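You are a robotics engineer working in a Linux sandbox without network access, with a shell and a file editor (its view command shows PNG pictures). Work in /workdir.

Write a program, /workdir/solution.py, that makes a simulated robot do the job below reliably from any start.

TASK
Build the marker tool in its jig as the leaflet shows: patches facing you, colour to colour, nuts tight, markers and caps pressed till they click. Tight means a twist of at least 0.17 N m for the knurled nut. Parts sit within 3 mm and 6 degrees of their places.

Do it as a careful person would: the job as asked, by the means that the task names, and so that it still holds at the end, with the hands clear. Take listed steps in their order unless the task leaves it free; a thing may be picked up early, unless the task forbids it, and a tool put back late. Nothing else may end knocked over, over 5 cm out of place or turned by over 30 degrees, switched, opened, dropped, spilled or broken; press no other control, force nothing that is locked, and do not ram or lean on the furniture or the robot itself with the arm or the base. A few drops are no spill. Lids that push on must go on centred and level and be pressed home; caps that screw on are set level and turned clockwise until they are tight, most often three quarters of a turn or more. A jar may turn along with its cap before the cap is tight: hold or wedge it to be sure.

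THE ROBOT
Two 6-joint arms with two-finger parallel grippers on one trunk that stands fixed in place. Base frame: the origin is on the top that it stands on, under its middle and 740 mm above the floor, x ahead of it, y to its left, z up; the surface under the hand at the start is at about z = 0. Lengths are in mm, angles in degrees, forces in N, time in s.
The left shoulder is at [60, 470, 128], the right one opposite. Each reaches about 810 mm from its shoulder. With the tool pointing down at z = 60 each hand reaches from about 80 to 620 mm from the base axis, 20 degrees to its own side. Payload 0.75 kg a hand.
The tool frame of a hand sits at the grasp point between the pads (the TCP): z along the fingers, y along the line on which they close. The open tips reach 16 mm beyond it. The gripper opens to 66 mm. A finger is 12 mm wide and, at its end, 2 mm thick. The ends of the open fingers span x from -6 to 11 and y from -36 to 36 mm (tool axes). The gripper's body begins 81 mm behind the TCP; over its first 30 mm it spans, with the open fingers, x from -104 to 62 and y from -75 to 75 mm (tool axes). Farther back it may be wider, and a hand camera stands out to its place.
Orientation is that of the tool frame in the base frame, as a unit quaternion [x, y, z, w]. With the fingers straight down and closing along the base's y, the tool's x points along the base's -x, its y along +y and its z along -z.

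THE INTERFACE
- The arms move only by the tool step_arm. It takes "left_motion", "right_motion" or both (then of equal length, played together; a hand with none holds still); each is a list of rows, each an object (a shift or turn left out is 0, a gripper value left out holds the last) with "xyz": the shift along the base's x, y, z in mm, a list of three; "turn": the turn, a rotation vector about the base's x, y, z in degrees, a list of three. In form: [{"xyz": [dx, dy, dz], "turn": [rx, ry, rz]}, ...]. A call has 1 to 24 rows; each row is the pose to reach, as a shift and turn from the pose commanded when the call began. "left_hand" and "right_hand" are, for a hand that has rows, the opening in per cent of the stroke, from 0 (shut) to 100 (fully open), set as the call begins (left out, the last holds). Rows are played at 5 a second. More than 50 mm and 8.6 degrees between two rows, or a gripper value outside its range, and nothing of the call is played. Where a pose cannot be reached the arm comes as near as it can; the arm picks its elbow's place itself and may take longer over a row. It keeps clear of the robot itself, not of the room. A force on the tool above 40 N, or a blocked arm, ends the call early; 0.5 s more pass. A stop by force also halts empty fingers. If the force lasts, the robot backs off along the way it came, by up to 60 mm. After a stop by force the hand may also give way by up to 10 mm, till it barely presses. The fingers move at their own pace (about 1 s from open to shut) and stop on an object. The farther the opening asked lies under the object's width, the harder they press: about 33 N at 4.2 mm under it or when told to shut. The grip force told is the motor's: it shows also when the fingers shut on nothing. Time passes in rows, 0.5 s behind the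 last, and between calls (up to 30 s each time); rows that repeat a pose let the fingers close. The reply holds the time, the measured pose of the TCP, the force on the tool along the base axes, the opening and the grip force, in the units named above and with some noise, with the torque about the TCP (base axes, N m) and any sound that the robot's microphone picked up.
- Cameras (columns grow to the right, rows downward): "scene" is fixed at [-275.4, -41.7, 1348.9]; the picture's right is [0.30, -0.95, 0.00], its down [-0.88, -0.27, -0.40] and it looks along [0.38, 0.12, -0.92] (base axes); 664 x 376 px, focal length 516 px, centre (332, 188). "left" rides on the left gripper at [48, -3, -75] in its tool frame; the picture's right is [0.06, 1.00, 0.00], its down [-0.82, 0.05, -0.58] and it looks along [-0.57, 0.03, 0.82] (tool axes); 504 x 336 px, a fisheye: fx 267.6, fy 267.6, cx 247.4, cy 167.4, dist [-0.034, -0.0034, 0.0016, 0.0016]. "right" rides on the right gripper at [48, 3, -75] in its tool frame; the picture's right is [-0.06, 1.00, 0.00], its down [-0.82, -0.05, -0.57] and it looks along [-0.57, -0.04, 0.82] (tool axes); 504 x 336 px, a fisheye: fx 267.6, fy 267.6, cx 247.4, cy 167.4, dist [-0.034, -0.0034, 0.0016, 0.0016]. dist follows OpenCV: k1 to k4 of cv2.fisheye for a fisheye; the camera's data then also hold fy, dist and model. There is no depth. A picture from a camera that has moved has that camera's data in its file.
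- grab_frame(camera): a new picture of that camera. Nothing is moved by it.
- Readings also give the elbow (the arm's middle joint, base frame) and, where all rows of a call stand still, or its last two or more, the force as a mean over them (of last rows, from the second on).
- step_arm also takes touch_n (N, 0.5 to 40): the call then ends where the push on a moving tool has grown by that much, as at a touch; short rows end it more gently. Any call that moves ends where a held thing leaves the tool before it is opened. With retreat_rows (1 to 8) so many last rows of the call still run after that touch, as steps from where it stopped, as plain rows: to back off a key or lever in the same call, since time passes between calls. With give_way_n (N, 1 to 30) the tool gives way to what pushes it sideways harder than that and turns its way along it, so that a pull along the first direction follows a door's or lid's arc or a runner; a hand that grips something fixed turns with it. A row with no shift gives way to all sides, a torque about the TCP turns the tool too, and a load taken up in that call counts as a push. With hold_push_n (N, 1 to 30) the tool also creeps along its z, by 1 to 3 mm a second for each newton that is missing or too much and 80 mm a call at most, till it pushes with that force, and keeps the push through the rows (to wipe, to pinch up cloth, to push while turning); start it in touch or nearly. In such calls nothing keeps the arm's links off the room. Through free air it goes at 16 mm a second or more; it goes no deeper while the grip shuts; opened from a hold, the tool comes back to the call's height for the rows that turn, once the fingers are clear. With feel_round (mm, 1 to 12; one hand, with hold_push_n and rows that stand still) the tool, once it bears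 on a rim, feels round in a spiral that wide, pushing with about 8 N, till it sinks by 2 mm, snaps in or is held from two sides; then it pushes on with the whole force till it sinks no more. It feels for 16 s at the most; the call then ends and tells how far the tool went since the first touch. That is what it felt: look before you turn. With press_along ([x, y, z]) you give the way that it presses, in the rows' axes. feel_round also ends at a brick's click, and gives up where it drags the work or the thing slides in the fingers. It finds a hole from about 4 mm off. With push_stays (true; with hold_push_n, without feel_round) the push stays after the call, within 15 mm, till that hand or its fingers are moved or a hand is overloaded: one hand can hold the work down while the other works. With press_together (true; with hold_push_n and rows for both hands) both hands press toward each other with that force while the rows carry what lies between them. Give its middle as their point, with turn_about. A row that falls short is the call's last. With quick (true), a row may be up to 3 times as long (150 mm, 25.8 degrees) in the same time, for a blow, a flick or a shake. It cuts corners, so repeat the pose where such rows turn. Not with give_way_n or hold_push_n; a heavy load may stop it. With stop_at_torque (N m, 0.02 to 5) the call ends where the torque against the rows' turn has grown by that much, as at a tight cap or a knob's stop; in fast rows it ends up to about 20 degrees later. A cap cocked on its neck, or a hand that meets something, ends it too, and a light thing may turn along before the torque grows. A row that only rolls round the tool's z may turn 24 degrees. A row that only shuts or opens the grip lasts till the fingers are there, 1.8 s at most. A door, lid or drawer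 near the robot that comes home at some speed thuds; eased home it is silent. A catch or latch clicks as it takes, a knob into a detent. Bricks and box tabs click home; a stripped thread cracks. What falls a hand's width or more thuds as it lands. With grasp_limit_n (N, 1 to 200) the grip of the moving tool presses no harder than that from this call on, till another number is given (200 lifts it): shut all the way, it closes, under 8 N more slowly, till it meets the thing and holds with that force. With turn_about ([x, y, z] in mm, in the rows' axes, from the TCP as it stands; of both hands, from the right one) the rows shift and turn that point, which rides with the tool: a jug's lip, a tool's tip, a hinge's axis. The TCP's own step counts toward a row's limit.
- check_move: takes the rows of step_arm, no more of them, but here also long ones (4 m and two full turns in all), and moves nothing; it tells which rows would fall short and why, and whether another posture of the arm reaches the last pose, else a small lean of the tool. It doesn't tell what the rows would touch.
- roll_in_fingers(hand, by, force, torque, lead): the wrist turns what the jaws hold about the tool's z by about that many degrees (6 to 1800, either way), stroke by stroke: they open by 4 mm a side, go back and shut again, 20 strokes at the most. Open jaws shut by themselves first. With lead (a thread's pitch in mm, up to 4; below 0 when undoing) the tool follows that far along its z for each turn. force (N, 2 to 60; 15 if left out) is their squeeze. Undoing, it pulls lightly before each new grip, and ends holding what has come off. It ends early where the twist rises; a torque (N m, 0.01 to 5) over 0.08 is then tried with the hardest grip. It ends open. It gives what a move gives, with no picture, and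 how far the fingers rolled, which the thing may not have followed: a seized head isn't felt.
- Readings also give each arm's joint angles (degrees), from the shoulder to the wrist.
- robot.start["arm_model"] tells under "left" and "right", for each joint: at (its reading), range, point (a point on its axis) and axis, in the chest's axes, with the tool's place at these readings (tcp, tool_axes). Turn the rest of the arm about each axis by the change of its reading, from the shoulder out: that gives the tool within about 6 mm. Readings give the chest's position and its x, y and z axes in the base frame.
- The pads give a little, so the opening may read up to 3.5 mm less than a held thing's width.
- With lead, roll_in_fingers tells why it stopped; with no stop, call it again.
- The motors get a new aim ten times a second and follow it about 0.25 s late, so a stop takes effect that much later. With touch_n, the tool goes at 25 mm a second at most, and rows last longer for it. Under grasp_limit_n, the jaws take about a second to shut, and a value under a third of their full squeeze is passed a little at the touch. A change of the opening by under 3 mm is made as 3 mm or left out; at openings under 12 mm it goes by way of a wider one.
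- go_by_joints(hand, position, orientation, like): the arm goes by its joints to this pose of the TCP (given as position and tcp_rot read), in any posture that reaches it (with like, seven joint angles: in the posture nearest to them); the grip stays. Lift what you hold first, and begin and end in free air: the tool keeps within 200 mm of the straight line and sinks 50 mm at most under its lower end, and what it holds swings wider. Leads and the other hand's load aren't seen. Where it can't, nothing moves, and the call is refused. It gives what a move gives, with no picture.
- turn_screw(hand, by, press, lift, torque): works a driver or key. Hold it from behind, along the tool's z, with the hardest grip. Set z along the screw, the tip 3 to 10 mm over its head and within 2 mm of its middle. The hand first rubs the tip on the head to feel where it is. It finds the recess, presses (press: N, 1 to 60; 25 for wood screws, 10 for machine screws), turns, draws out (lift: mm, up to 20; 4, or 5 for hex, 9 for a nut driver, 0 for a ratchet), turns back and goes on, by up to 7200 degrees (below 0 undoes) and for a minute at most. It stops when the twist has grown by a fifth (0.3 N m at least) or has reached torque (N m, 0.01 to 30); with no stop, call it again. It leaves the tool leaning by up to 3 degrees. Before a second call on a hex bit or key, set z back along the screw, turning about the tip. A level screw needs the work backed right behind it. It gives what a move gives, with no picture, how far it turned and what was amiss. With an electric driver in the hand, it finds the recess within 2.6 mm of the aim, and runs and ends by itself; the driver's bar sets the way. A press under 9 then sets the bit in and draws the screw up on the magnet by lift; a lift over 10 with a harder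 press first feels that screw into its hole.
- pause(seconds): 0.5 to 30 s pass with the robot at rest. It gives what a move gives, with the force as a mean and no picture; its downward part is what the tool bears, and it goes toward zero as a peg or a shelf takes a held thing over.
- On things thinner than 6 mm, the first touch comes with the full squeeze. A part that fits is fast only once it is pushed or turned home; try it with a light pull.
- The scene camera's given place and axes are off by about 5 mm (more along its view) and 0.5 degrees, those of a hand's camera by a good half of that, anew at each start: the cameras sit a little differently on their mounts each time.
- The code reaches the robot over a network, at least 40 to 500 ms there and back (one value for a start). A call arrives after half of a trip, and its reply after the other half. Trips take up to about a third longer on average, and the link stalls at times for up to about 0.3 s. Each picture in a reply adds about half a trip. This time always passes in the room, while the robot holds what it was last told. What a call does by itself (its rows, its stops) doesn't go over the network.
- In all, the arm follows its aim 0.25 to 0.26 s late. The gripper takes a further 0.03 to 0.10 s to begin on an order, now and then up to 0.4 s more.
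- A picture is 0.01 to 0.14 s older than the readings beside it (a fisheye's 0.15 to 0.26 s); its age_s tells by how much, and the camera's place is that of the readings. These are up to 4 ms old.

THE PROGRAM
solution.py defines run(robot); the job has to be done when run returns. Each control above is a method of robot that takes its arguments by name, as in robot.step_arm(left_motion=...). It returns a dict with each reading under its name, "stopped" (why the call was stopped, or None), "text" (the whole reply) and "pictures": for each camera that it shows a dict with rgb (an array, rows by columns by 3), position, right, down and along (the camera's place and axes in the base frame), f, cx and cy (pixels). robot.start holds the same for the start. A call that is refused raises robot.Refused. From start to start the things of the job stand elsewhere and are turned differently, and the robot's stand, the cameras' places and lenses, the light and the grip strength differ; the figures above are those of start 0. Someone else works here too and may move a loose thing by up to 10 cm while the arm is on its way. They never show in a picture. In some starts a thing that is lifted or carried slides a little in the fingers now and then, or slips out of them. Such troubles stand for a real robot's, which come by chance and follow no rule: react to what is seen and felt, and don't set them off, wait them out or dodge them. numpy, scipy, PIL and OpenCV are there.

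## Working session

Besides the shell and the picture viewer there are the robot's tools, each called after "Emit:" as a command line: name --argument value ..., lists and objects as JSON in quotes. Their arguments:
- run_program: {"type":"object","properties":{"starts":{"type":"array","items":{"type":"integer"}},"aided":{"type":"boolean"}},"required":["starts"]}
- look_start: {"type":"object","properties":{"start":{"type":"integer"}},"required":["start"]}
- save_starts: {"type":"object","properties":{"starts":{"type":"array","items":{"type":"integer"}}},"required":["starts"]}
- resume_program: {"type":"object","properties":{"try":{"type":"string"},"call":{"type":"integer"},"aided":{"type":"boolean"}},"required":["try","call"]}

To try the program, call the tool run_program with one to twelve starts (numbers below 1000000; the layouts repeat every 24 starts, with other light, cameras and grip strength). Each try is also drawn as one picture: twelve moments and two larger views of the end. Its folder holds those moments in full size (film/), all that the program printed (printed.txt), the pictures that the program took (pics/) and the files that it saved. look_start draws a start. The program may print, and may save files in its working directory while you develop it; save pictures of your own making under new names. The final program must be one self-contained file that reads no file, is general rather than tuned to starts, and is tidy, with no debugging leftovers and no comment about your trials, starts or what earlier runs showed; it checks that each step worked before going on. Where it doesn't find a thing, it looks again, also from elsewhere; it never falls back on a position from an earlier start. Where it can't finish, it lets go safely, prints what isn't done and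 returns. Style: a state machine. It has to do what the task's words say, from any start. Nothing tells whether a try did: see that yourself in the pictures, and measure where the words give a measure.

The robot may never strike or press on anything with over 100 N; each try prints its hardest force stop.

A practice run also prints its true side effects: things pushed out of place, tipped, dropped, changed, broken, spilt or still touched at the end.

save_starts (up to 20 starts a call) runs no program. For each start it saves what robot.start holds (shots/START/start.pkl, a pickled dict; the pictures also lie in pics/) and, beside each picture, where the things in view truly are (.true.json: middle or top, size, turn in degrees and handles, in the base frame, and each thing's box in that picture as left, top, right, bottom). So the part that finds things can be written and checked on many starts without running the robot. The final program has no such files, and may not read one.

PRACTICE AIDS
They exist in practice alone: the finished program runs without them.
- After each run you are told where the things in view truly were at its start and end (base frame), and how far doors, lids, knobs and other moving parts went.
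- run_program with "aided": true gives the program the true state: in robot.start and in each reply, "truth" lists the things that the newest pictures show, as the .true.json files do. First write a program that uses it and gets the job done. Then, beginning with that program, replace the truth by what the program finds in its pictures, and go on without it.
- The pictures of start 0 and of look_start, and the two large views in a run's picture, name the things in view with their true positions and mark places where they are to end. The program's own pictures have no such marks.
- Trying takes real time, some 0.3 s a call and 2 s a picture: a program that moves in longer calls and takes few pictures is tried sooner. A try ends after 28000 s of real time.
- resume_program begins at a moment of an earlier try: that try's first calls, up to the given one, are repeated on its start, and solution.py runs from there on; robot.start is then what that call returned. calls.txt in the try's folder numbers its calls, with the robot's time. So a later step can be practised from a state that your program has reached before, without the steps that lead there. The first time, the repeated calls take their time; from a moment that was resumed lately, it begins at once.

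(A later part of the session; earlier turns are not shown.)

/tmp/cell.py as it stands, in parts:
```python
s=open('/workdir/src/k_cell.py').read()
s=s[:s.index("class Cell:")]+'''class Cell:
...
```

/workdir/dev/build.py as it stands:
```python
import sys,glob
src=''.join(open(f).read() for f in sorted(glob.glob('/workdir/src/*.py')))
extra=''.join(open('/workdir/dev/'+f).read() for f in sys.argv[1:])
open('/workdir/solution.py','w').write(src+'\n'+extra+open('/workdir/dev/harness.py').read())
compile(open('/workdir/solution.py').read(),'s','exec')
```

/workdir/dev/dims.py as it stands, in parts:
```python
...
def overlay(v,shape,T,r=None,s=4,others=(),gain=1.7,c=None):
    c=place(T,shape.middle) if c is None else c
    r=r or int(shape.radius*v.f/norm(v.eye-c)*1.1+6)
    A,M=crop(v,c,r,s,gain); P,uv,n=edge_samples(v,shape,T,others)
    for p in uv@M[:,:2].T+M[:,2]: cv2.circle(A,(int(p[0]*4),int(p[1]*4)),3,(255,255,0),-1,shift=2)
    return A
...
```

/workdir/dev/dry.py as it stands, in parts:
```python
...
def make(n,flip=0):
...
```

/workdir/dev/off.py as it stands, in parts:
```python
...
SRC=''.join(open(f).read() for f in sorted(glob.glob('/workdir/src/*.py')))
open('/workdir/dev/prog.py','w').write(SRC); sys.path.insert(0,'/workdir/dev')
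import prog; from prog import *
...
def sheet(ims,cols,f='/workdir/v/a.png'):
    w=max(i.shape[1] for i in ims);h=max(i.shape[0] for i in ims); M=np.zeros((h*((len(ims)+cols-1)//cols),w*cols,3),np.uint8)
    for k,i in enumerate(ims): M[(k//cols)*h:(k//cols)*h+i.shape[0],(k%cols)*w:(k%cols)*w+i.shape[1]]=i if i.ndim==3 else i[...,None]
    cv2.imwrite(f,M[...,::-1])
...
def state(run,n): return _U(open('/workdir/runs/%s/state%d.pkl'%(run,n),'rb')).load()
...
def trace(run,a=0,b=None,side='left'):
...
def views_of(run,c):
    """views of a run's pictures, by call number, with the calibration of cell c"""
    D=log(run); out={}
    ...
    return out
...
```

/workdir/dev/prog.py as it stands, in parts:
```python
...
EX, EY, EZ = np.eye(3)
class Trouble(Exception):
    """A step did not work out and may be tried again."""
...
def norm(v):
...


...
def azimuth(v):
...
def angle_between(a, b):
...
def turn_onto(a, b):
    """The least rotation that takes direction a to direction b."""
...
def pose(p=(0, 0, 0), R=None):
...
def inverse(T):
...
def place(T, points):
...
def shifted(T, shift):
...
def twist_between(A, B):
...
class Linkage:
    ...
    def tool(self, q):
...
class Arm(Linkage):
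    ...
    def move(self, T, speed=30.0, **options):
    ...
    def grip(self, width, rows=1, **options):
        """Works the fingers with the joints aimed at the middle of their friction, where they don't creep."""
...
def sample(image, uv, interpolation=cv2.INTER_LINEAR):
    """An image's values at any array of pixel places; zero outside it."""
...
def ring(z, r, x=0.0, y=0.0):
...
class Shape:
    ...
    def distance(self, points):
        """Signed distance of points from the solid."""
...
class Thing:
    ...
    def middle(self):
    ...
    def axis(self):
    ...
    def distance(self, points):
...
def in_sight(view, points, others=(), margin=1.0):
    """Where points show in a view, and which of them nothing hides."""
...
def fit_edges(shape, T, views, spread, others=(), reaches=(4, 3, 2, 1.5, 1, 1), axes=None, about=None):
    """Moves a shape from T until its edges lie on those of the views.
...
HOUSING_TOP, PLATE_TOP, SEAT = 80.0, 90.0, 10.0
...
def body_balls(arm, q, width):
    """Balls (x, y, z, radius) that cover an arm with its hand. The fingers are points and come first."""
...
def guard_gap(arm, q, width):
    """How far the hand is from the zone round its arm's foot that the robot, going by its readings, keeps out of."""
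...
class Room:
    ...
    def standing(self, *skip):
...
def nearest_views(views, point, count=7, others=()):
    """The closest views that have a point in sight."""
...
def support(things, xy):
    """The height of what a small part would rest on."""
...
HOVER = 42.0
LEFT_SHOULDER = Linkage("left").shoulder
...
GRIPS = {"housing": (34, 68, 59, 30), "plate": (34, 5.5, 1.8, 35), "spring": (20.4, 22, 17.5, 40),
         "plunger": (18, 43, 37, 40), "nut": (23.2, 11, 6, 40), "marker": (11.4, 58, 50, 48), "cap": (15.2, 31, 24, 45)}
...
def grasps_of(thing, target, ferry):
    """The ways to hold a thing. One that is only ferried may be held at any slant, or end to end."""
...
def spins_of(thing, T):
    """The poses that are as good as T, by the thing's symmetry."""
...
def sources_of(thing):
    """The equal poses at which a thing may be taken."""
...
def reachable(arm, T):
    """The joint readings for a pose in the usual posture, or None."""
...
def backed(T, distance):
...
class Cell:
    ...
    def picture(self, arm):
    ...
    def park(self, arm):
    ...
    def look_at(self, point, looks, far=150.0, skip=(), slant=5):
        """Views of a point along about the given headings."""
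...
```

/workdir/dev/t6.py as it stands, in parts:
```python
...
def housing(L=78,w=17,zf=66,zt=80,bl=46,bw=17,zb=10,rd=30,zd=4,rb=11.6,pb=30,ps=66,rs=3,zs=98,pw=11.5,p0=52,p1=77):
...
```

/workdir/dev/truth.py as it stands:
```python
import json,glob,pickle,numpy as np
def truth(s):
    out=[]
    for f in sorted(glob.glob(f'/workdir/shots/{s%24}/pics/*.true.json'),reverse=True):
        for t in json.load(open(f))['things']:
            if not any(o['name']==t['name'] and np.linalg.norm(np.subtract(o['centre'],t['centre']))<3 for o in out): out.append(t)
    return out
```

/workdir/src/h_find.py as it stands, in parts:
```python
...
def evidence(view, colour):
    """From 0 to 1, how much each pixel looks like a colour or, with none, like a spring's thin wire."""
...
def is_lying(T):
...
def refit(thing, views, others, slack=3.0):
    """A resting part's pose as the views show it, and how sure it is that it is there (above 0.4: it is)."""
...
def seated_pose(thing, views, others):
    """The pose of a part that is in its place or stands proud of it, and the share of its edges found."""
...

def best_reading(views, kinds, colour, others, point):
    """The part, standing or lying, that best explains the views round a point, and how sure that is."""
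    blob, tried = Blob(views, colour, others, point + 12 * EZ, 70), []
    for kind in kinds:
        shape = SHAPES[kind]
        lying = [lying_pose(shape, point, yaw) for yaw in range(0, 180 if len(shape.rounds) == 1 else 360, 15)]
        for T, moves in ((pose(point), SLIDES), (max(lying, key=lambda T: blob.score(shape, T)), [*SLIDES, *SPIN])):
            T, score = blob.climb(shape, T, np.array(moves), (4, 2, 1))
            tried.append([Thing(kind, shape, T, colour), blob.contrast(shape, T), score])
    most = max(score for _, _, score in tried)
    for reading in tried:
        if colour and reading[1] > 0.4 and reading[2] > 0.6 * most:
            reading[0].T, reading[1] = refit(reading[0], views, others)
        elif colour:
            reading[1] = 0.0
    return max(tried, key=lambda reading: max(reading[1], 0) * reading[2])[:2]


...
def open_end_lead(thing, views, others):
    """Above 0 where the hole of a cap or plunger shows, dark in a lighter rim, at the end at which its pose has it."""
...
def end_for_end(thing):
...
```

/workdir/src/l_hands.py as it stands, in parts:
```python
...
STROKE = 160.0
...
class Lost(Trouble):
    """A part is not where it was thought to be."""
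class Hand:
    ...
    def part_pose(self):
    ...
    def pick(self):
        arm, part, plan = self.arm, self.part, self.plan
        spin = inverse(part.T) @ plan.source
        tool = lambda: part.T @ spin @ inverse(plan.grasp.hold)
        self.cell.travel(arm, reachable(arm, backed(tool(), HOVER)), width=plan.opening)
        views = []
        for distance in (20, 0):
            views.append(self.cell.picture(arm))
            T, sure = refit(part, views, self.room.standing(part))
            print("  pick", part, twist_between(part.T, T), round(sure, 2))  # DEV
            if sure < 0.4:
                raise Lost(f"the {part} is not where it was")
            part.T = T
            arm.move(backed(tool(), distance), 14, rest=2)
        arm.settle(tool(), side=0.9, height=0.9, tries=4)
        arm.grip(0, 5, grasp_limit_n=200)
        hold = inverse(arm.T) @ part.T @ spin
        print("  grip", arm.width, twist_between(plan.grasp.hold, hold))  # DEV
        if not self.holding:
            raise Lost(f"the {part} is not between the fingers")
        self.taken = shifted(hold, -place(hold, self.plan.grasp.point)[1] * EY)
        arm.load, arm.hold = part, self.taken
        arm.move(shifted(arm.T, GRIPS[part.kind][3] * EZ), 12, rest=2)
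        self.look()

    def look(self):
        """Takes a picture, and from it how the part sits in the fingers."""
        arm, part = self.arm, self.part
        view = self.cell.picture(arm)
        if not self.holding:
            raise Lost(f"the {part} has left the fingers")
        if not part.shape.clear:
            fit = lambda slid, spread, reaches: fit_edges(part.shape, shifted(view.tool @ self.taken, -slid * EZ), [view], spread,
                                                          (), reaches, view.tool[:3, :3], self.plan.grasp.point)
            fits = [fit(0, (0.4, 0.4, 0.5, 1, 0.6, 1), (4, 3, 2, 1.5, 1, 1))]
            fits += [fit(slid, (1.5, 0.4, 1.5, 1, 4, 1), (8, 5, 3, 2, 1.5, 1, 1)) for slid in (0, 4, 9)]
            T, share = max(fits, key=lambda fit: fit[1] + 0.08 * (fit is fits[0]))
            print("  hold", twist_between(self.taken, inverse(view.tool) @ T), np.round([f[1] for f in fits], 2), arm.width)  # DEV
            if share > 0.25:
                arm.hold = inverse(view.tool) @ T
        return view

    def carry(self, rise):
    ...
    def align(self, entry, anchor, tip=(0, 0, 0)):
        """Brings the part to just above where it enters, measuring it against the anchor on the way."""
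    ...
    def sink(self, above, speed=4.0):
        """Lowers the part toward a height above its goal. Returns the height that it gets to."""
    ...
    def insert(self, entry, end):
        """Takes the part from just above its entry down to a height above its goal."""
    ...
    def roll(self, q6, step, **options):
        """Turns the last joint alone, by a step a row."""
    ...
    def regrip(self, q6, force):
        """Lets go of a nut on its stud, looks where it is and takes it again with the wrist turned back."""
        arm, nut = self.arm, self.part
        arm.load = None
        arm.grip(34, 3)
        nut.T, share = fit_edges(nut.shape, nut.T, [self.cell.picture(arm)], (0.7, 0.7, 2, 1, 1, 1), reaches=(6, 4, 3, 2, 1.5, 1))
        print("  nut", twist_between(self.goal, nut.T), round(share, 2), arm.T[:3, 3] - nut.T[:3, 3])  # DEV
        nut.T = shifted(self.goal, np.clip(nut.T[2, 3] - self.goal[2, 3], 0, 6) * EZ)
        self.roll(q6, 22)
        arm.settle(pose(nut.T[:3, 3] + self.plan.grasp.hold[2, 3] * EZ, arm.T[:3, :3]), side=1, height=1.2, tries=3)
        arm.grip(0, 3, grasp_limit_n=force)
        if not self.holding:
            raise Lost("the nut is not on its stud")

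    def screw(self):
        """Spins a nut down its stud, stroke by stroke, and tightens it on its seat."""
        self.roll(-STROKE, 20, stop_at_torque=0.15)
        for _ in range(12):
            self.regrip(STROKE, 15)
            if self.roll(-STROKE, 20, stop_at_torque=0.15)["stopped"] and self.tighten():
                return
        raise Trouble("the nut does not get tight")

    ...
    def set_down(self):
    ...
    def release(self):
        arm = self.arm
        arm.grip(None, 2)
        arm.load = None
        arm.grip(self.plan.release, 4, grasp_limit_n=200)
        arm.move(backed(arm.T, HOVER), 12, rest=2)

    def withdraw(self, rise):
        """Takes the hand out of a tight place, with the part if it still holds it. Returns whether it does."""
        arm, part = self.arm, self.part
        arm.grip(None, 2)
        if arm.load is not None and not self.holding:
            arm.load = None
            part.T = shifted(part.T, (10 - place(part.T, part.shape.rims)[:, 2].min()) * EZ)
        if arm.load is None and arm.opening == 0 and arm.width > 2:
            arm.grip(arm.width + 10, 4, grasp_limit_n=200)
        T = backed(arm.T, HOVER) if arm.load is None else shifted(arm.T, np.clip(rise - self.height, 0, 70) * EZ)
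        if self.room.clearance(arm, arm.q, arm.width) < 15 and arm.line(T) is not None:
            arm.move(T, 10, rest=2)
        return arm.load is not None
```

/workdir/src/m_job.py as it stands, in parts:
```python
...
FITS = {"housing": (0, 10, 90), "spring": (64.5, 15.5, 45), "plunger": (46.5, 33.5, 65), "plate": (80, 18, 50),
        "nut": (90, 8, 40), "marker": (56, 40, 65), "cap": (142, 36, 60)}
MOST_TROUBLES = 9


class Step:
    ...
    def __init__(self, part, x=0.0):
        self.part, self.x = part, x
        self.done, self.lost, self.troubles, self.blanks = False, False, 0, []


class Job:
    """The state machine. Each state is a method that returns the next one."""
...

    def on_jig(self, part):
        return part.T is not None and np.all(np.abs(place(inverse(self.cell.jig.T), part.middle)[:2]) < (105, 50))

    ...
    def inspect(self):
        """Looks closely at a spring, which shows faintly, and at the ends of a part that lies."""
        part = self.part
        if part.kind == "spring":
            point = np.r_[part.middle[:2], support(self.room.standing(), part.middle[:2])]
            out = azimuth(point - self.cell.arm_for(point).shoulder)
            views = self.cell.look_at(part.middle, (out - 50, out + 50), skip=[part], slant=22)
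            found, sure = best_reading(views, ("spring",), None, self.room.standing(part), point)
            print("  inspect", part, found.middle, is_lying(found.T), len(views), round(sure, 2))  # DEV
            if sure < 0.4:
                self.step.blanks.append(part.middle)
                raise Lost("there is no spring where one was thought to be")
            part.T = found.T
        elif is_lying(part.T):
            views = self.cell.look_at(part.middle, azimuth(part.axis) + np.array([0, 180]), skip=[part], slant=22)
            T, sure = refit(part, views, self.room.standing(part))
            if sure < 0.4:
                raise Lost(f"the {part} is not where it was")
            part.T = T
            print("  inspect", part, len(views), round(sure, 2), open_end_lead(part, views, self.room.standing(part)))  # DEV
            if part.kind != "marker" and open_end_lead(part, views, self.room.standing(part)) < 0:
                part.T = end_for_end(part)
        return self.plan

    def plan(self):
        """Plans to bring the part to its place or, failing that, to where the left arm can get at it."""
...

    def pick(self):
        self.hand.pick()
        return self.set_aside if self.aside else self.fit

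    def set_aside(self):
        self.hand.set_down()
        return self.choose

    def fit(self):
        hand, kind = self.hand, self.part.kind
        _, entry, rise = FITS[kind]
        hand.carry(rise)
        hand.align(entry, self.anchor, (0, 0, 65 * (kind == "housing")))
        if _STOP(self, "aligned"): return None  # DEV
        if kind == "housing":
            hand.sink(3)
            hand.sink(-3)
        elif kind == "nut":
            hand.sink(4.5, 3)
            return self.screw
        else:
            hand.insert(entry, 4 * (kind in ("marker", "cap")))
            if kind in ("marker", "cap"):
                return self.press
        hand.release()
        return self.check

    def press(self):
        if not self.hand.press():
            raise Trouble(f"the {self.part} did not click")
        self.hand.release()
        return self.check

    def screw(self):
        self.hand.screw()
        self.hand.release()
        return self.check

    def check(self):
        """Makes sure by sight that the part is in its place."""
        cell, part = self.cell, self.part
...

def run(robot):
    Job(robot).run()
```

```bash
cd /workdir; cat > dev/ed.py <<'E'
def sub(p,a,b,n=1):
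    p='/workdir/src/'+p; s=open(p).read(); assert s.count(a)>=1,(p,a); assert n==0 or s.count(a)==1,('many',p,a); open(p,'w').write(s.replace(a,b))
def between(p,a,b,new):
    p='/workdir/src/'+p; s=open(p).read(); i=s.index(a); j=s.index(b,i+1) if b else len(s); open(p,'w').write(s[:i]+new+s[j:])
E
cd dev; python3 - <<'E'
from ed import *
sub('h_find.py','def best_reading(','''def glints_in(mouth, view):
    """Whether a spring's wire shows in the mouth of a bore."""
    uv, seen = in_sight(view, place(mouth, np.vstack([ring(0, r)[:, :3] for r in np.linspace(1, 8, 6)])))
    return seen.mean() > 0.6 and np.percentile(sample(evidence(view, None), uv[seen]), 95) > 1.2


def best_reading(''')
sub('l_hands.py','''            part.T = T
            arm.move(backed(tool(), distance), 14, rest=2)
''','''            part.T = T
            if part.kind == "cap" and open_end_lead(part, views, self.room.standing(part)) < -0.1:
                part.T = end_for_end(part)
                raise Trouble(f"the {part} lies the other way round")
            arm.move(backed(tool(), distance), 14, rest=2)
''')
sub('l_hands.py','''        arm.load, arm.hold = part, self.taken
        arm.move(shifted(arm.T, GRIPS[part.kind][3] * EZ), 12, rest=2)
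        self.look()
''','''        arm.load, arm.hold = part, self.taken

    def lift(self):
        self.arm.move(shifted(self.arm.T, GRIPS[self.part.kind][3] * EZ), 12, rest=2)
        self.look()

    def resume(self):
        """Takes a part that was gripped in its place as fitted, however it is turned about its axis."""
        R = self.part_pose[:3, :3]
        self.goal = pose(self.goal[:3, 3], turn_onto(R[:, 2], self.goal[:3, 2]) @ R)
''')
sub('l_hands.py','''        arm.load = None
        arm.grip(34, 3)''','''        arm.grip(34, 3)''')
sub('l_hands.py','''        self.roll(-STROKE, 20, stop_at_torque=0.15)
        for _ in range(12):''','''        self.arm.load = None
        self.roll(-STROKE, 20, stop_at_torque=0.15)
        for _ in range(12):''')
sub('l_hands.py','''            part.T = shifted(part.T, (10 - place(part.T, part.shape.rims)[:, 2].min()) * EZ)
''','')
sub('l_hands.py','''        arm, part = self.arm, self.part
        arm.grip(None, 2)
        if arm.load is not None and not self.holding:
            arm.load = None
''','''        arm = self.arm
        arm.grip(None, 2)
        if not self.holding:
            arm.load = None
''')
sub('m_job.py','''MOST_TROUBLES = 9
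''','''FASTENED = ("nut", "marker", "cap")
MOST_TROUBLES = 9
''')
sub('m_job.py','''        self.done, self.lost, self.troubles, self.blanks = False, False, 0, []''','''        self.done = self.let_in = self.lost = False
        self.troubles, self.blanks = 0, []''')
sub('m_job.py','''    def on_jig(self, part):''','''    def is_at_goal(self, aside, above):
        """Whether the part stands within some way of its place's axis, and no more than some way above it."""
        off = self.part.T[:3, 3] - self.goal[:3, 3]
        return not self.aside and norm(off[:2]) < aside and -10 < off[2] < above and not is_lying(self.part.T)

    def on_jig(self, part):''')
sub('m_job.py','''            views = self.cell.look_at(part.middle, azimuth(part.axis) + np.array([0, 180]), skip=[part], slant=22)
            T, sure = refit(part, views, self.room.standing(part))
''','''            views = [view for z, look in ((0, 0), (2 * part.shape.middle[2], 180)) for view in
                     self.cell.look_at(place(part.T, z * EZ), [azimuth(part.axis) + look], skip=[part], slant=22)]
            T, sure = refit(part, views, self.room.standing(part))
''')
between('m_job.py','    def pick(self):','def run(robot)','''    def pick(self):
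        self.hand.pick()
        if self.part.kind in FASTENED and self.is_at_goal(3, 7):
            self.hand.resume()
            return self.screw if self.part.kind == "nut" else self.press
        self.hand.lift()
        return self.set_aside if self.aside else self.fit

    def set_aside(self):
        self.hand.set_down()
        return self.choose

    def fit(self):
        hand, kind = self.hand, self.part.kind
        _, entry, rise = FITS[kind]
        hand.carry(rise)
        hand.align(entry, self.anchor, (0, 0, 65 * (kind == "housing")))
        if _STOP(self, "aligned"): return None  # DEV
        if kind == "housing":
            hand.sink(3)
            hand.sink(-3)
        elif kind == "nut":
            hand.sink(4.5, 3)
            return self.screw
        else:
            hand.insert(entry, 4 * (kind in FASTENED))
        return self.press if kind in FASTENED else self.let_go

    def press(self):
        if not self.hand.press():
            self.hand.release()
            raise Trouble(f"the {self.part} did not click")
        return self.let_go

    def screw(self):
        self.hand.screw()
        return self.let_go

    def let_go(self):
        self.step.let_in = True
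        self.hand.release()
        return self.check

    def check(self):
        """Makes sure by sight that the part is in its place."""
        cell, part, step = self.cell, self.part, self.step
        self.hand = None
        if part.kind == "spring":
            return self.check_spring
        goal, others = self.goal, self.room.standing(part)
        part.T = max(spins_of(part, goal), key=lambda T: np.trace(T[:3, :3].T @ part.T[:3, :3]))
        views = [] if part is self.housing else [cell.picture(cell.left)]
        for looks in ((-50, 50), (-90, 0)) if part is self.housing else ((), (-50, 50)):
            views += cell.look_at(part.middle + 10 * EZ, looks, 170, self.room.things, 22)
            T, share = seated_pose(part, views, others)
            print("  check", twist_between(part.T, T), round(share, 2))  # DEV
            seated = norm(T[:3, 3] - goal[:3, 3]) < 3 and angle_between(T[:3, 2], goal[:3, 2]) < 4
            if share > 0.3 and seated and (step.let_in or part.kind not in FASTENED):
                part.T, step.done = T if part is self.housing else part.T, True
                return self.choose
        step.let_in = False
        if share > 0.3:
            part.T = T
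            raise Trouble(f"the {part} is not seated")
        raise Lost(f"the {part} is not in its place")

    def check_spring(self):
        """Looks for the wire in the bore. In deep shade none shows; then it must have been let go inside."""
        cell, mouth = self.cell, self.housing.T @ pose((self.step.x, 0, HOUSING_TOP))
        seen = glints_in(mouth, cell.picture(cell.left))
        for look in (-60, 10, 80):
            seen = seen or any(glints_in(mouth, view) for view in cell.look_at(mouth[:3, 3], [look], 150, self.room.things, -12))
        print("  glints", seen)  # DEV
        if not seen and not self.step.let_in:
            raise Lost("the spring is not in its bore")
        self.part.T, self.step.done = None, True
        return self.choose

    def recover(self):
        """Gets the hand clear, and goes on from what it holds."""
        step, hand = self.step, self.hand
        step.troubles += 1
        if step.troubles > MOST_TROUBLES:
            return {1: self.give_up, 2: self.give_up, 3: self.finish}.get(step.troubles - MOST_TROUBLES)
        if self.cell.jig is None:
            return self.survey
        taken = hand is not None and hand.taken is not None
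        if hand is not None and hand.withdraw(FITS[self.part.kind][2]):
            return self.set_aside if self.aside else self.fit
        if taken and self.is_at_goal(30, 90):
            return self.check
        step.lost = taken or isinstance(self.trouble, Lost)
        if step.lost and self.part.T is not None:
            self.part.T = shifted(self.part.T, (10 - place(self.part.T, self.part.shape.rims)[:, 2].min()) * EZ)
        return self.choose

    def give_up(self):
        """Puts back a part that is still in the hand."""
        hand = self.hand
        if hand is not None and hand.withdraw(FITS[self.part.kind][2]):
            hand.goal = hand.plan.source
            hand.set_down()
        return self.finish

    def finish(self):
        for arm in self.cell.arms:
            self.cell.park(arm)
        return None


''')
E
cat > x9.py <<'E'
_LIMIT=1700
def _STOP(job,where=None): return job.step.troubles>2
def run(robot):
    job=Job(robot); robot.cell=job.cell; job.run()
E
cd ..; python3 dev/build.py x9.py; cat /tmp/d1.txt
```

```text
Traceback (most recent call last):
  File "/workdir/dev/dry.py", line 51, in <module>
    for flip in (0,1): dry(int(a),flip)
                       ~~~^^^^^^^^^^^^^
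  File "/workdir/dev/dry.py", line 24, in dry
    job=make(n,flip); c=job.cell; out=[]; t0=time.time(); log=[]
  File "/workdir/dev/dry.py", line 7, in make
    S=pickle.load(open(f'/workdir/shots/{n}/start.pkl','rb')); job=Job(types.SimpleNamespace(start=S)); c=job.cell; room=c.room; TR=truth(n)
                                                                   ^^^
NameError: name 'Job' is not defined
```

Emit:
run_program --starts '[54]' --aided true

```text
start 54: the program ran to its end; ended at 859 s after 491 calls; force stops 0; side effects: none; picture: runs/042_start54/film.png
truly, at the start (base frame, mm): tool housing middle [389.0, 203.0, 49.0], turned 162.0 degrees; retaining plate middle [346.0, 455.0, 21.0], turned -90.0 degrees; coil spring middle [457.0, 531.0, 15.0], turned 92.0 degrees; orange plunger middle [415.0, 63.0, 25.0], turned 130.0 degrees; coil spring middle [348.0, 305.0, 15.0], turned -84.0 degrees; purple plunger middle [506.0, 502.0, 25.0], turned -117.0 degrees; coil spring middle [148.0, 342.0, 15.0], turned -1.0 degrees; teal plunger middle [431.0, 430.0, 25.0], turned -66.0 degrees; orange marker middle [407.0, -69.0, 69.0], turned 104.0 degrees; orange marker cap middle [231.0, 2.0, 8.0], turned -98.0 degrees; purple marker middle [420.0, -120.0, 69.0], turned 104.0 degrees; purple marker cap middle [166.0, -76.0, 8.0], turned 23.0 degrees; teal marker middle [395.0, -19.0, 69.0], turned 104.0 degrees; teal marker cap middle [72.0, 124.0, 8.0], turned -125.0 degrees; knurled nut middle [174.0, 210.0, 8.0], turned -11.0 degrees; knurled nut middle [149.0, 99.0, 8.0], turned 35.0 degrees
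truly, at the end (base frame, mm): tool housing middle [270.0, 215.0, 59.0], turned -90.0 degrees; retaining plate middle [270.0, 215.0, 95.0], turned -90.0 degrees; orange plunger middle [270.0, 246.0, 81.0], turned -7.0 degrees; purple plunger middle [270.0, 216.0, 81.0], turned 152.0 degrees; teal plunger middle [270.0, 185.0, 81.0], turned -168.0 degrees; orange marker middle [407.0, -69.0, 69.0], turned 104.0 degrees; orange marker cap middle [231.0, 2.0, 8.0], turned -98.0 degrees; purple marker middle [420.0, -120.0, 69.0], turned 104.0 degrees; purple marker cap middle [166.0, -76.0, 8.0], turned 23.0 degrees; teal marker middle [270.0, 185.0, 127.0], turned 105.0 degrees; teal marker cap middle [72.0, 124.0, 8.0], turned -125.0 degrees; knurled nut middle [270.0, 149.0, 108.0], turned 27.0 degrees; knurled nut middle [270.0, 281.0, 108.0], turned 27.0 degrees; marker stand middle [378.0, -76.0, 20.0], turned -76.0 degrees; contour slice middle [435.0, -206.0, 28.0], turned -91.0 degrees; contour slice middle [325.0, -206.0, 39.0], turned -88.0 degrees
  0.49 -0.12 -0.  ] 0.59 [-0.71  1.39 21.95]
  roll -160 [ 4.  -4.4  2.4] [0.18 0.28 0.03] 
  nut [-0.38 -1.07  2.71 -0.17  0.19 -0.  ] 0.57 [-0.05 -0.01 23.3 ]
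  roll -159 [ 0.3 -0.2  0.2] [-0.05  0.15  0.08] 
  nut [-0.65 -1.27  1.35 -0.36  0.45 -0.  ] 0.58 [ 0.28  0.38 22.56]
  roll -160 [-0.7  0.4  0.6] [0.01 0.05 0.02] 
  nut [-0.5  -1.23  0.96  0.15 -0.1  -0.  ] 0.56 [-0.47  0.05 23.74]
  roll 11 [-0.4  0.7  1.6] [ 0.25  0.05 -0.07] stopped in row 10 (left hand): the torque grew by the amount asked; th
  nut [-0.21 -0.08  0.49 -0.43  0.09 -0.  ] 0.55 [-0.38 -0.48 23.1 ]
  tighten 0.29
  tighten 0.37
  check [-0.69  0.73  0.54 -0.24 -0.01  0.  ] 0.57
[435 t=758] nut
teal marker left  cost 4.7 lean 15 31.4 31.4
  pick teal marker [-0.21  1.46 -0.03 -0.15  0.42  0.07] 0.84
  pick teal marker [-0.26  0.4  -0.47  0.31  0.28 -0.07] 0.81
  grip 10.6 [ 1.08 -0.43  0.02 -0.13  0.36  0.15]
  hold [-1.16  0.27  0.33 -0.18 -0.59  0.06] [0.35 0.35 0.3  0.28] 10.6
  hold [-1.08 -0.02  0.26  0.21 -0.59 -0.06] [0.42 0.49 0.36 0.43] 10.6
  anchor [-0.69  0.49 -0.54  0.    0.    0.  ] 0.64
  hold [-1.18 -0.11  0.18  0.17 -0.69 -0.05] [0.41 0.4  0.34 0.37] 10.6
  anchor [-0.62  0.78 -0.58  0.    0.    0.  ] 0.59
  aligned True [ 0.25  0.03 42.89] [-0.01  0.06 -0.01]
  sink 33 [ 0.31 -0.2  32.58 -0.02  0.07 -0.08] [0.1 0.1 3.7] None
  sink 4 [ 0.36 -0.55  4.09 -0.06 -0.14 -0.34] [ 0.6 -1.1  4.4] None
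  sink -1 [ 0.21 -1.04 -0.2   0.06 -0.05  0.05] [0.6 0.5 5.3] None
  press 10 [ 0.45 -1.92 -0.5  -0.17 -0.2  -0.01] [-0.7   0.77 15.31] None
  HEARD snap
  press 16 [ 0.43 -1.83 -2.   -0.17 -0.2  -0.02] [-2.12  2.34 19.32] None
  check [-1.29 -0.19 -0.37 -0.19  0.58 -0.  ] 0.53
[459 t=791] teal marker
purple marker left  cost 13.6 lean 45 31.4 31.4
  pick purple marker [1.   0.26 0.02 0.02 0.03 0.  ] 0.0
trouble: the purple marker is not where it was
[463 t=799] purple marker
  found purple marker [ 420.84 -121.24   68.82]
[472 t=816] purple marker
purple marker left  cost 13.6 lean 45 31.4 31.4
  pick purple marker [-0.84  0.02 -0.2  -0.   -0.03 -0.01] 0.0
trouble: the purple marker is not where it was
[477 t=829] purple marker
  found purple marker [ 420.84 -121.24   68.82]
[486 t=846] purple marker
purple marker left  cost 13.6 lean 45 31.4 31.4
  pick purple marker [ 0.25  1.3  -0.91 -0.03 -0.03 -0.01] 0.0
trouble: the purple marker is not where it was
[491 t=859] purple marker
not done: purple marker, orange marker, teal cap, purple cap, orange cap
real 630 s cpu 95 s
```

```bash
cd /workdir/dev; python3 - <<'E'
s=open('off.py').read()
s=s.replace("""open('/workdir/dev/prog.py','w').write(SRC); sys.path.insert(0,'/workdir/dev')""","""import os; open('/workdir/dev/prog.%d'%os.getpid(),'w').write(SRC); os.replace('/workdir/dev/prog.%d'%os.getpid(),'/workdir/dev/prog.py'); sys.path.insert(0,'/workdir/dev'); sys.dont_write_bytecode=True""")
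open('off.py','w').write(s)
E
rm -rf __pycache__/prog*; (timeout 1500 python3 dry.py 5 6 7 8 9 10 11 17 18 19 20 21 22 23 > /tmp/d1.txt 2>&1 &); grep -v "roll\|  nut\|hold\|sink" ../runs/042_start54/printed.txt | cut -c1-110 | head -120; cat > t.py <<'E'
from dims import *
job=state('042_start54',459); c=job.cell; V=views_of('042_start54',c); P=job.steps[11].part; others=job.room.standing(P)
v=V[461] if 461 in V else V[462]
z0,z1=P.shape.rounds[0,2:4]; pts=place(P.T,np.linspace(z0+4,z1-4,12)[:,None]*EZ)
print(in_sight(v,pts)[1],in_sight(v,pts,others,3.0)[1],len(nearest_views([v],pts[-1],6,others)),fit_edges(P.shape,P.T,[v],(3,3,.7,.5,.5,3),others)[1])
sheet([overlay(v,P.shape,P.T,130,3,others)],1)
E
python3 t.py
```

```text
734 534 [17 17 16 29 12 15 13 32 54 49 11 41 33 29 25 14 28 24 36 39] [0.06 0.07 0.06 0.02 0.02 0.02]
1098 852 [28 27 27 33 30 36 30 50 86 68 29 71 50 40 44 25 34 32 45 67] [0.08 0.09 0.13 0.02 0.02 0.02]
['nut']
[45 t=68] housing
  found nut [174.19 209.93  11.05]
[85 t=192] nut
housing left  cost 4.2 lean 0 54 54
  pick housing [-0.41 -0.73  0.12 -0.58  0.01 -0.06] 1
  pick housing [-0.22  0.2   0.25  0.07  0.15 -0.01] 1
  grip 33.4 [ 0.02  0.24  0.04 -0.11  0.27 -0.07]
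  anchor [-0.01  0.06  0.05  0.    0.    0.  ] 0.81
  anchor [-0.19  0.52  0.3   0.    0.    0.  ] 0.85
  aligned True [-0.38  0.11 13.16] [ 0.03 -0.08 -0.17]
  check [ 0.21 -0.49  0.62 -0.27  0.15 -0.14] 0.71
[111 t=240] housing
  inspect spring [458. 531.  15.] False 2 0.69
spring left  cost 4.6 lean 0 40.4 40.4
  pick spring [-0.6  0.4  0.   0.   0.   0. ] 0.67
  pick spring [0. 0. 0. 0. 0. 0.] 0.71
  grip 19.8 [-0.07 -0.43  0.32  0.01  0.    0.02]
  anchor [ 0.38 -0.12 -0.15  0.    0.    0.  ] 0.68
  anchor [ 0.38 -0.17  0.12  0.    0.    0.  ] 0.71
  aligned True [-0.24 -0.21 19.23] [ 0.19 -0.13 -0.03]
  glints True
[140 t=285] spring
  inspect spring [350. 304.  15.] False 2 0.72
spring left  cost 5.3 lean 0 40.4 40.4
  pick spring [-1.  0.  0.  0.  0.  0.] 0.67
  pick spring [0.  0.4 0.  0.  0.  0. ] 0.72
  grip 19.0 [-0.87 -0.52 -0.09  0.01 -0.1   0.04]
  anchor [ 0.27 -0.33  0.    0.    0.    0.  ] 0.64
  anchor [ 0.23 -0.44 -0.04  0.    0.    0.  ] 0.69
  aligned True [ 0.33 -0.04 19.98] [-0.22 -0.12 -0.04]
  glints True
[165 t=323] spring
  inspect spring [138. 355.  15.] False 2 0.06
trouble: there is no spring where one was thought to be
[169 t=329] spring
  found spring [ 97. 266.  15.]
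[177 t=343] spring
  inspect spring [ 97. 266.  15.] False 2 0.71
spring left  cost 4.6 lean 0 40.4 40.4
  pick spring [ 0.6 -0.6  0.   0.   0.   0. ] 0.71
  pick spring [0. 0. 0. 0. 0. 0.] 0.75
  grip 19.0 [-0.11  0.03  0.39  0.1   0.07 -0.07]
  anchor [ 0.29 -0.25  0.09  0.    0.    0.  ] 0.67
  anchor [ 0.52 -0.39  0.11  0.    0.    0.  ] 0.68
  aligned True [-0.07 -0.12 19.82] [-0.04 -0.03  0.1 ]
  glints True
[204 t=384] spring
teal plunger left  cost 4.5 lean 0 38 38
  pick teal plunger [ 0.77  0.09 -0.88 -0.17 -0.27 -0.04] 0.95
  pick teal plunger [ 0.09 -0.08 -0.69 -0.24  0.06 -0.05] 0.97
  grip 16.7 [ 0.32 -0.06  0.24  0.08  0.25 -0.24]
  anchor [ 0.56 -0.09  0.51  0.    0.    0.  ] 0.78
  anchor [ 0.48 -0.22  0.4   0.    0.    0.  ] 0.77
  aligned True [ 0.04 -0.15 37.72] [-0.02  0.01  0.05]
  check [ 0.83  0.55 -0.72 -0.07  0.13 -0.  ] 0.6
[225 t=415] teal plunger
purple plunger left  cost 4.5 lean 0 38 38
  pick purple plunger [ 0.39  0.27 -0.97 -0.22 -0.15 -0.08] 0.9
  pick purple plunger [ 0.16 -0.18 -0.83 -0.26  0.12 -0.05] 0.94
  grip 16.7 [-0.04 -0.05 -0.79  0.01  0.02 -0.1 ]
  anchor [ 0.07 -0.41  0.11  0.    0.    0.  ] 0.79
  anchor [ 0.16 -0.3  -0.12  0.    0.    0.  ] 0.74
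  aligned True [ 0.2  -0.25 35.87] [-0.15  0.23  0.37]
  check [-0.16  0.34 -0.49 -0.03 -0.14  0.  ] 0.58
[245 t=444] purple plunger
orange plunger left  cost 4.8 lean 0 38 38
  pick orange plunger [-0.83  0.62  0.38 -0.08 -0.03 -0.02] 0.86
  pick orange plunger [-0.13  0.05 -0.04  0.07  0.07  0.02] 0.91
  grip 16.7 [-0.57 -0.01 -0.75  0.04  0.12  0.2 ]
  anchor [-0.24 -0.36 -0.48  0.    0.    0.  ] 0.67
  anchor [-0.11 -0.32 -0.31  0.    0.    0.  ] 0.69
  aligned True [ 0.21 -0.1  36.91] [-0.13 -0.05  0.38]
  check [-0.58  0.12 -0.49  0.05 -0.26  0.  ] 0.64
[267 t=479] orange plunger
plate left  cost 4.5 lean 0 54 54
  pick plate [ 0.94 -0.44 -0.24  0.19  0.27 -0.12] 1
  pick plate [-0.2  -0.07  0.05 -0.05  0.31  0.  ] 1
  grip 33.1 [0.17 0.72 0.03 0.06 0.05 0.13]
  anchor [0. 0. 0. 0. 0. 0.] 0.0
  anchor [0. 0. 0. 0. 0. 0.] 0.0
  aligned True [-0.22  0.06 21.91] [0.27 0.15 0.16]
  check [-0.07 -0.2  -0.13 -0.15  0.15  0.09] 0.76
[286 t=503] plate
nut left  cost 4.1 lean 0 43.2 43.2
  pick nut [ 0.2  -0.38  0.01 -0.    0.21  0.  ] 0.74
  pick nut [-0.03  0.19 -0.2   0.08  0.31 -0.  ] 0.73
  grip 22.8 [-0.03 -0.28 -0.2   0.14  0.18 -0.15]
  anchor [-0.63 -1.   -0.05  0.    0.    0.  ] 0.59
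  anchor [-0.19 -0.59 -0.08  0.    0.    0.  ] 0.61
  aligned True [-0.27  0.16 11.47] [-0.19 -0.1   0.16]
  tighten 0.06
  tighten 0.05
  tighten 0.12
  tighten 0.18
  tighten 0.27
  tighten 0.34
  tighten 0.39
  check [-0.53  0.14  2.33 -0.02 -0.1   0.  ] 0.54
[362 t=630] nut
nut left  cost 4.6 lean 0 43.2 43.2
  pick nut [ 0.46 -0.64  0.   -0.17 -0.02 -0.  ] 0.72
  pick nut [-0.03 -0.24 -0.09 -0.18  0.1  -0.01] 0.74
  grip 22.8 [-0.6  -0.64  0.16  0.03  0.02 -0.33]
  anchor [ 0.46 -0.3  -0.29  0.    0.    0.  ] 0.67
  anchor [ 0.28 -0.24 -0.32  0.    0.    0.  ] 0.7
  aligned True [-0.01  0.22 10.36] [ 0.09  0.28 -0.05]
  tighten 0.29
  tighten 0.37
  check [-0.69  0.73  0.54 -0.24 -0.01  0.  ] 0.57
[435 t=758] nut
teal marker left  cost 4.7 lean 15 31.4 31.4
  pick teal marker [-0.21  1.46 -0.03 -0.15  0.42  0.07] 0.84
  pick teal marker [-0.26  0.4  -0.47  0.31  0.28 -0.07] 0.81
  grip 10.6 [ 1.08 -0.43  0.02 -0.13  0.36  0.15]
  anchor [-0.69  0.49 -0.54  0.    0.    0.  ] 0.64
  anchor [-0.62  0.78 -0.58  0.    0.    0.  ] 0.59
  aligned True [ 0.25  0.03 42.89] [-0.01  0.06 -0.01]
[ True  True  True  True  True  True  True  True  True  True  True  True] [False False False False False False False False False False False False] 0 0.303959538531687
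```

View /workdir/v/a.png

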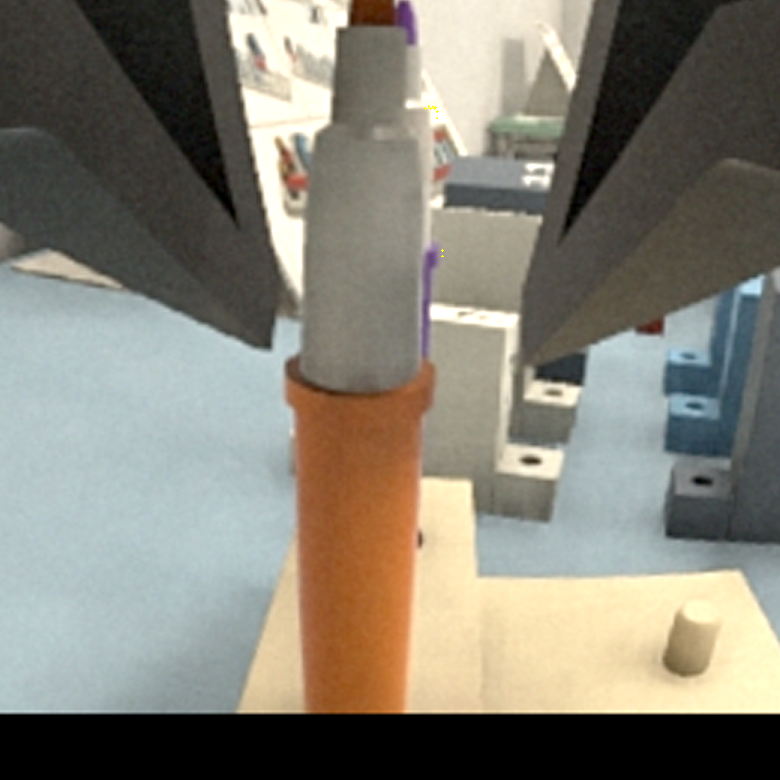

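```bash
cd /workdir/dev; sleep 200; cat /tmp/d1.txt | grep -o "^[0-9]* [01] [0-9]*s\|FAIL[^;]*\|[a-z ]*\[[^;]*NOWAY.\|[a-z ]*\[[^;]* c[2-9][0-9] l[0-9]*" | tr '\n' ' ' | sed 's/ \([0-9]* [01] [0-9]*s\)/\n\1/g'; cat > t46.py <<'E'
from truth import *
for n in range(24):
    for t in truth(n):
        r=np.hypot(t['centre'][0]-60,t['centre'][1]-470); r0=np.hypot(*t['centre'][:2])
        if (r<175 or r0<125) and any(k in t['name'] for k in('spring','plunger','nut','cap','housing')): print(n,t['name'],t['centre'],t['yaw'],t['tilt'],'r %.0f pole %.0f'%(r,r0))
E
python3 t46.py
```

```text
5 0 25s
5 1 27s
6 0 19s
6 1 16s
7 0 23s
7 1 17s
8 0 26s
8 1 24s
9 0 22s
9 1 21s
10 0 15s 0 teal plunger [196.0, 422.0, 25.0] -100.0 0 r 144 pole 465
0 teal marker cap [62.0, -86.0, 8.0] -103.0 90 r 556 pole 106
1 coil spring [199.0, 491.0, 15.0] 166.0 0 r 141 pole 530
2 coil spring [173.0, 358.0, 15.0] 122.0 0 r 159 pole 398
2 teal marker cap [105.0, 3.0, 8.0] 72.0 90 r 469 pole 105
3 coil spring [108.0, 318.0, 15.0] -109.0 0 r 159 pole 336
3 coil spring [216.0, 464.0, 15.0] -175.0 0 r 156 pole 512
4 knurled nut [108.0, 17.0, 8.0] 75.0 0 r 456 pole 109
5 knurled nut [117.0, -4.0, 8.0] -34.0 0 r 477 pole 117
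6 coil spring [148.0, 342.0, 15.0] -1.0 0 r 155 pole 373
9 knurled nut [89.0, 56.0, 8.0] 158.0 0 r 415 pole 105
11 coil spring [110.0, 353.0, 15.0] -20.0 0 r 127 pole 370
11 knurled nut [90.0, -55.0, 8.0] 104.0 0 r 526 pole 105
12 coil spring [181.0, 501.0, 15.0] -14.0 0 r 125 pole 533
14 coil spring [121.0, 363.0, 15.0] -3.0 0 r 123 pole 383
14 orange marker cap [40.0, 93.0, 8.0] 167.0 90 r 378 pole 101
15 orange plunger [148.0, 331.0, 25.0] -38.0 0 r 165 pole 363
15 teal plunger [64.0, 316.0, 25.0] 123.0 0 r 154 pole 322
16 coil spring [188.0, 485.0, 10.0] 78.0 90 r 129 pole 520
17 orange plunger [197.0, 368.0, 25.0] 25.0 0 r 171 pole 417
18 coil spring [221.0, 419.0, 15.0] 71.0 0 r 169 pole 474
18 coil spring [83.0, 325.0, 15.0] 21.0 0 r 147 pole 335
18 knurled nut [110.0, 56.0, 8.0] -87.0 0 r 417 pole 123
19 coil spring [193.0, 495.0, 10.0] 87.0 90 r 135 pole 531
19 teal plunger [182.0, 417.0, 25.0] 27.0 0 r 133 pole 455
20 coil spring [175.0, 538.0, 15.0] 35.0 0 r 134 pole 566
20 orange plunger [63.0, 311.0, 25.0] 77.0 0 r 159 pole 317
20 orange marker cap [77.0, -12.0, 8.0] -79.0 90 r 482 pole 78
21 knurled nut [76.0, -57.0, 8.0] -175.0 0 r 527 pole 95
22 coil spring [195.0, 489.0, 15.0] -79.0 0 r 136 pole 526
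23 purple plunger [53.0, 313.0, 25.0] 80.0 0 r 157 pole 317
```

```bash
cd /workdir/dev; cat > why.py <<'E'
from dry import *
from collections import Counter
def why(job,P,arm,target=None,ferry=True,show=6):
    room=job.room; C=Counter(); best=[]
    for g in grasps_of(P,P.T if target is None else target,ferry):
        for T in sources_of(P):
            tool=T@inverse(g.hold); qs=[reachable(arm,at) for at in (tool,backed(tool,HOVER),shifted(tool,40*EZ))]
            if any(q is None for q in qs): C['reach']+=1; continue
            w=min(g.width+7,66); worst=[]
            for q in qs:
                balls=body_balls(arm,q,w); f=balls[:,3]==0; floor=support(room.standing(),balls[:,:2]); worst.append(((balls[:,2]-floor).min()+1,'floor')); balls[:,2]=np.maximum(balls[:,2],floor+3)
                for t in room.standing(P):
                    d=t.distance(balls[:,:3])-balls[:,3]; worst+=[(d[f].min()-0.8,'finger '+str(t)),(d[~f].min()-3,'body '+str(t))]
                worst+=[(guard_gap(arm,q,w)-3,'guard'),((balls[~f,2]-balls[~f,3]).min()-3,'body table')]
            m=min(worst); C[m[1] if m[0]<0 else 'ok']+=1; best.append((round(m[0],1),m[1],'tilt %.0f'%angle_between(tool[:3,2],-EZ),'w%.0f'%g.width,qs[0].round()))
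    print(P,P.middle,arm.side,dict(C)); 
    for b in sorted(best,key=lambda b:-b[0])[:show]: print('    ',*b)
if __name__=='__main__':
  for n,k,side in ((12,15,1),(13,14,0),(13,14,1),(14,None,0),(16,None,0)):
    job=make(n); P=job.steps[k].part if k else min((s.part for s in job.steps[1:4]),key=lambda p:norm(p.middle-LEFT_SHOULDER))
    print(n); why(job,P,job.cell.arms[side],show=4)
E
python3 why.py
```

```text
12
orange cap [ 298. -175.   16.] right {'body other kit': 15, 'reach': 26, 'body purple marker': 7, 'body orange marker': 4}
     -7.5 body orange marker tilt 0 w49 [  51.   15.  111.    0.   54. -131.]
     -8.9 body purple marker tilt 15 w49 [ 58.  11. 119. -18.  43.  68.]
     -13.6 body purple marker tilt 15 w49 [  58.   11.  119.  -18.   43. -111.]
     -14.0 body purple marker tilt 0 w15 [ 51.  15. 111.   0.  54. -41.]
13
purple cap [278. 135.  18.] left {'finger jig': 23, 'reach': 26, 'body housing': 2, 'body jig': 1}
     -4.6 finger jig tilt 15 w15 [ 50.  16. 110.  19.  51.  94.]
     -6.3 finger jig tilt 15 w15 [ 51.  16. 110.  19.  51. -85.]
     -9.8 finger jig tilt 0 w15 [ 57.  18. 105.   0.  56. 113.]
     -11.2 finger jig tilt 30 w49 [ 65.   7. 128. -41.  23.  65.]
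13
purple cap [278. 135.  18.] right {'finger jig': 6, 'reach': 46}
     -14.7 finger jig tilt 25 w15 [  73.   47.   59.   -9.   51. -159.]
     -14.9 finger jig tilt 25 w15 [73. 48. 57. -9. 52. 21.]
     -15.2 finger jig tilt 45 w15 [  75.   39.   83.  -42.   20. -126.]
     -15.2 finger jig tilt 45 w15 [ 75.  39.  81. -40.  21.  52.]
14
spring [121. 363.  15.] left {'guard': 124, 'body foot': 39, 'reach': 167, 'body housing': 14, 'body jig': 13, 'body table': 5, 'body plate rack': 2, 'floor': 44}
     -2.4 guard tilt 30 w20 [ 62.  -5. 144.  -1.  71.  -1.]
     -2.5 guard tilt 15 w20 [ 61. -18. 152.  -1.  62.  -2.]
     -4.9 guard tilt 30 w20 [ 55.  -5. 144.   3.  70.   5.]
     -5.2 guard tilt 15 w20 [ 56. -19. 152.   2.  62.   7.]
16
spring [188. 485.  10.] left {'guard': 32, 'reach': 66, 'body foot': 4, 'body plate': 2}
     -1.7 guard tilt 30 w30 [  2.  -2. 144.  -5.  67.  -7.]
     -1.7 guard tilt 30 w30 [  2.  -2. 144.  -5.  67.  -7.]
     -5.1 guard tilt 15 w30 [ -1. -15. 152.  -4.  58. -10.]
     -5.1 guard tilt 15 w30 [ -1. -15. 152.  -4.  58. -10.]
```

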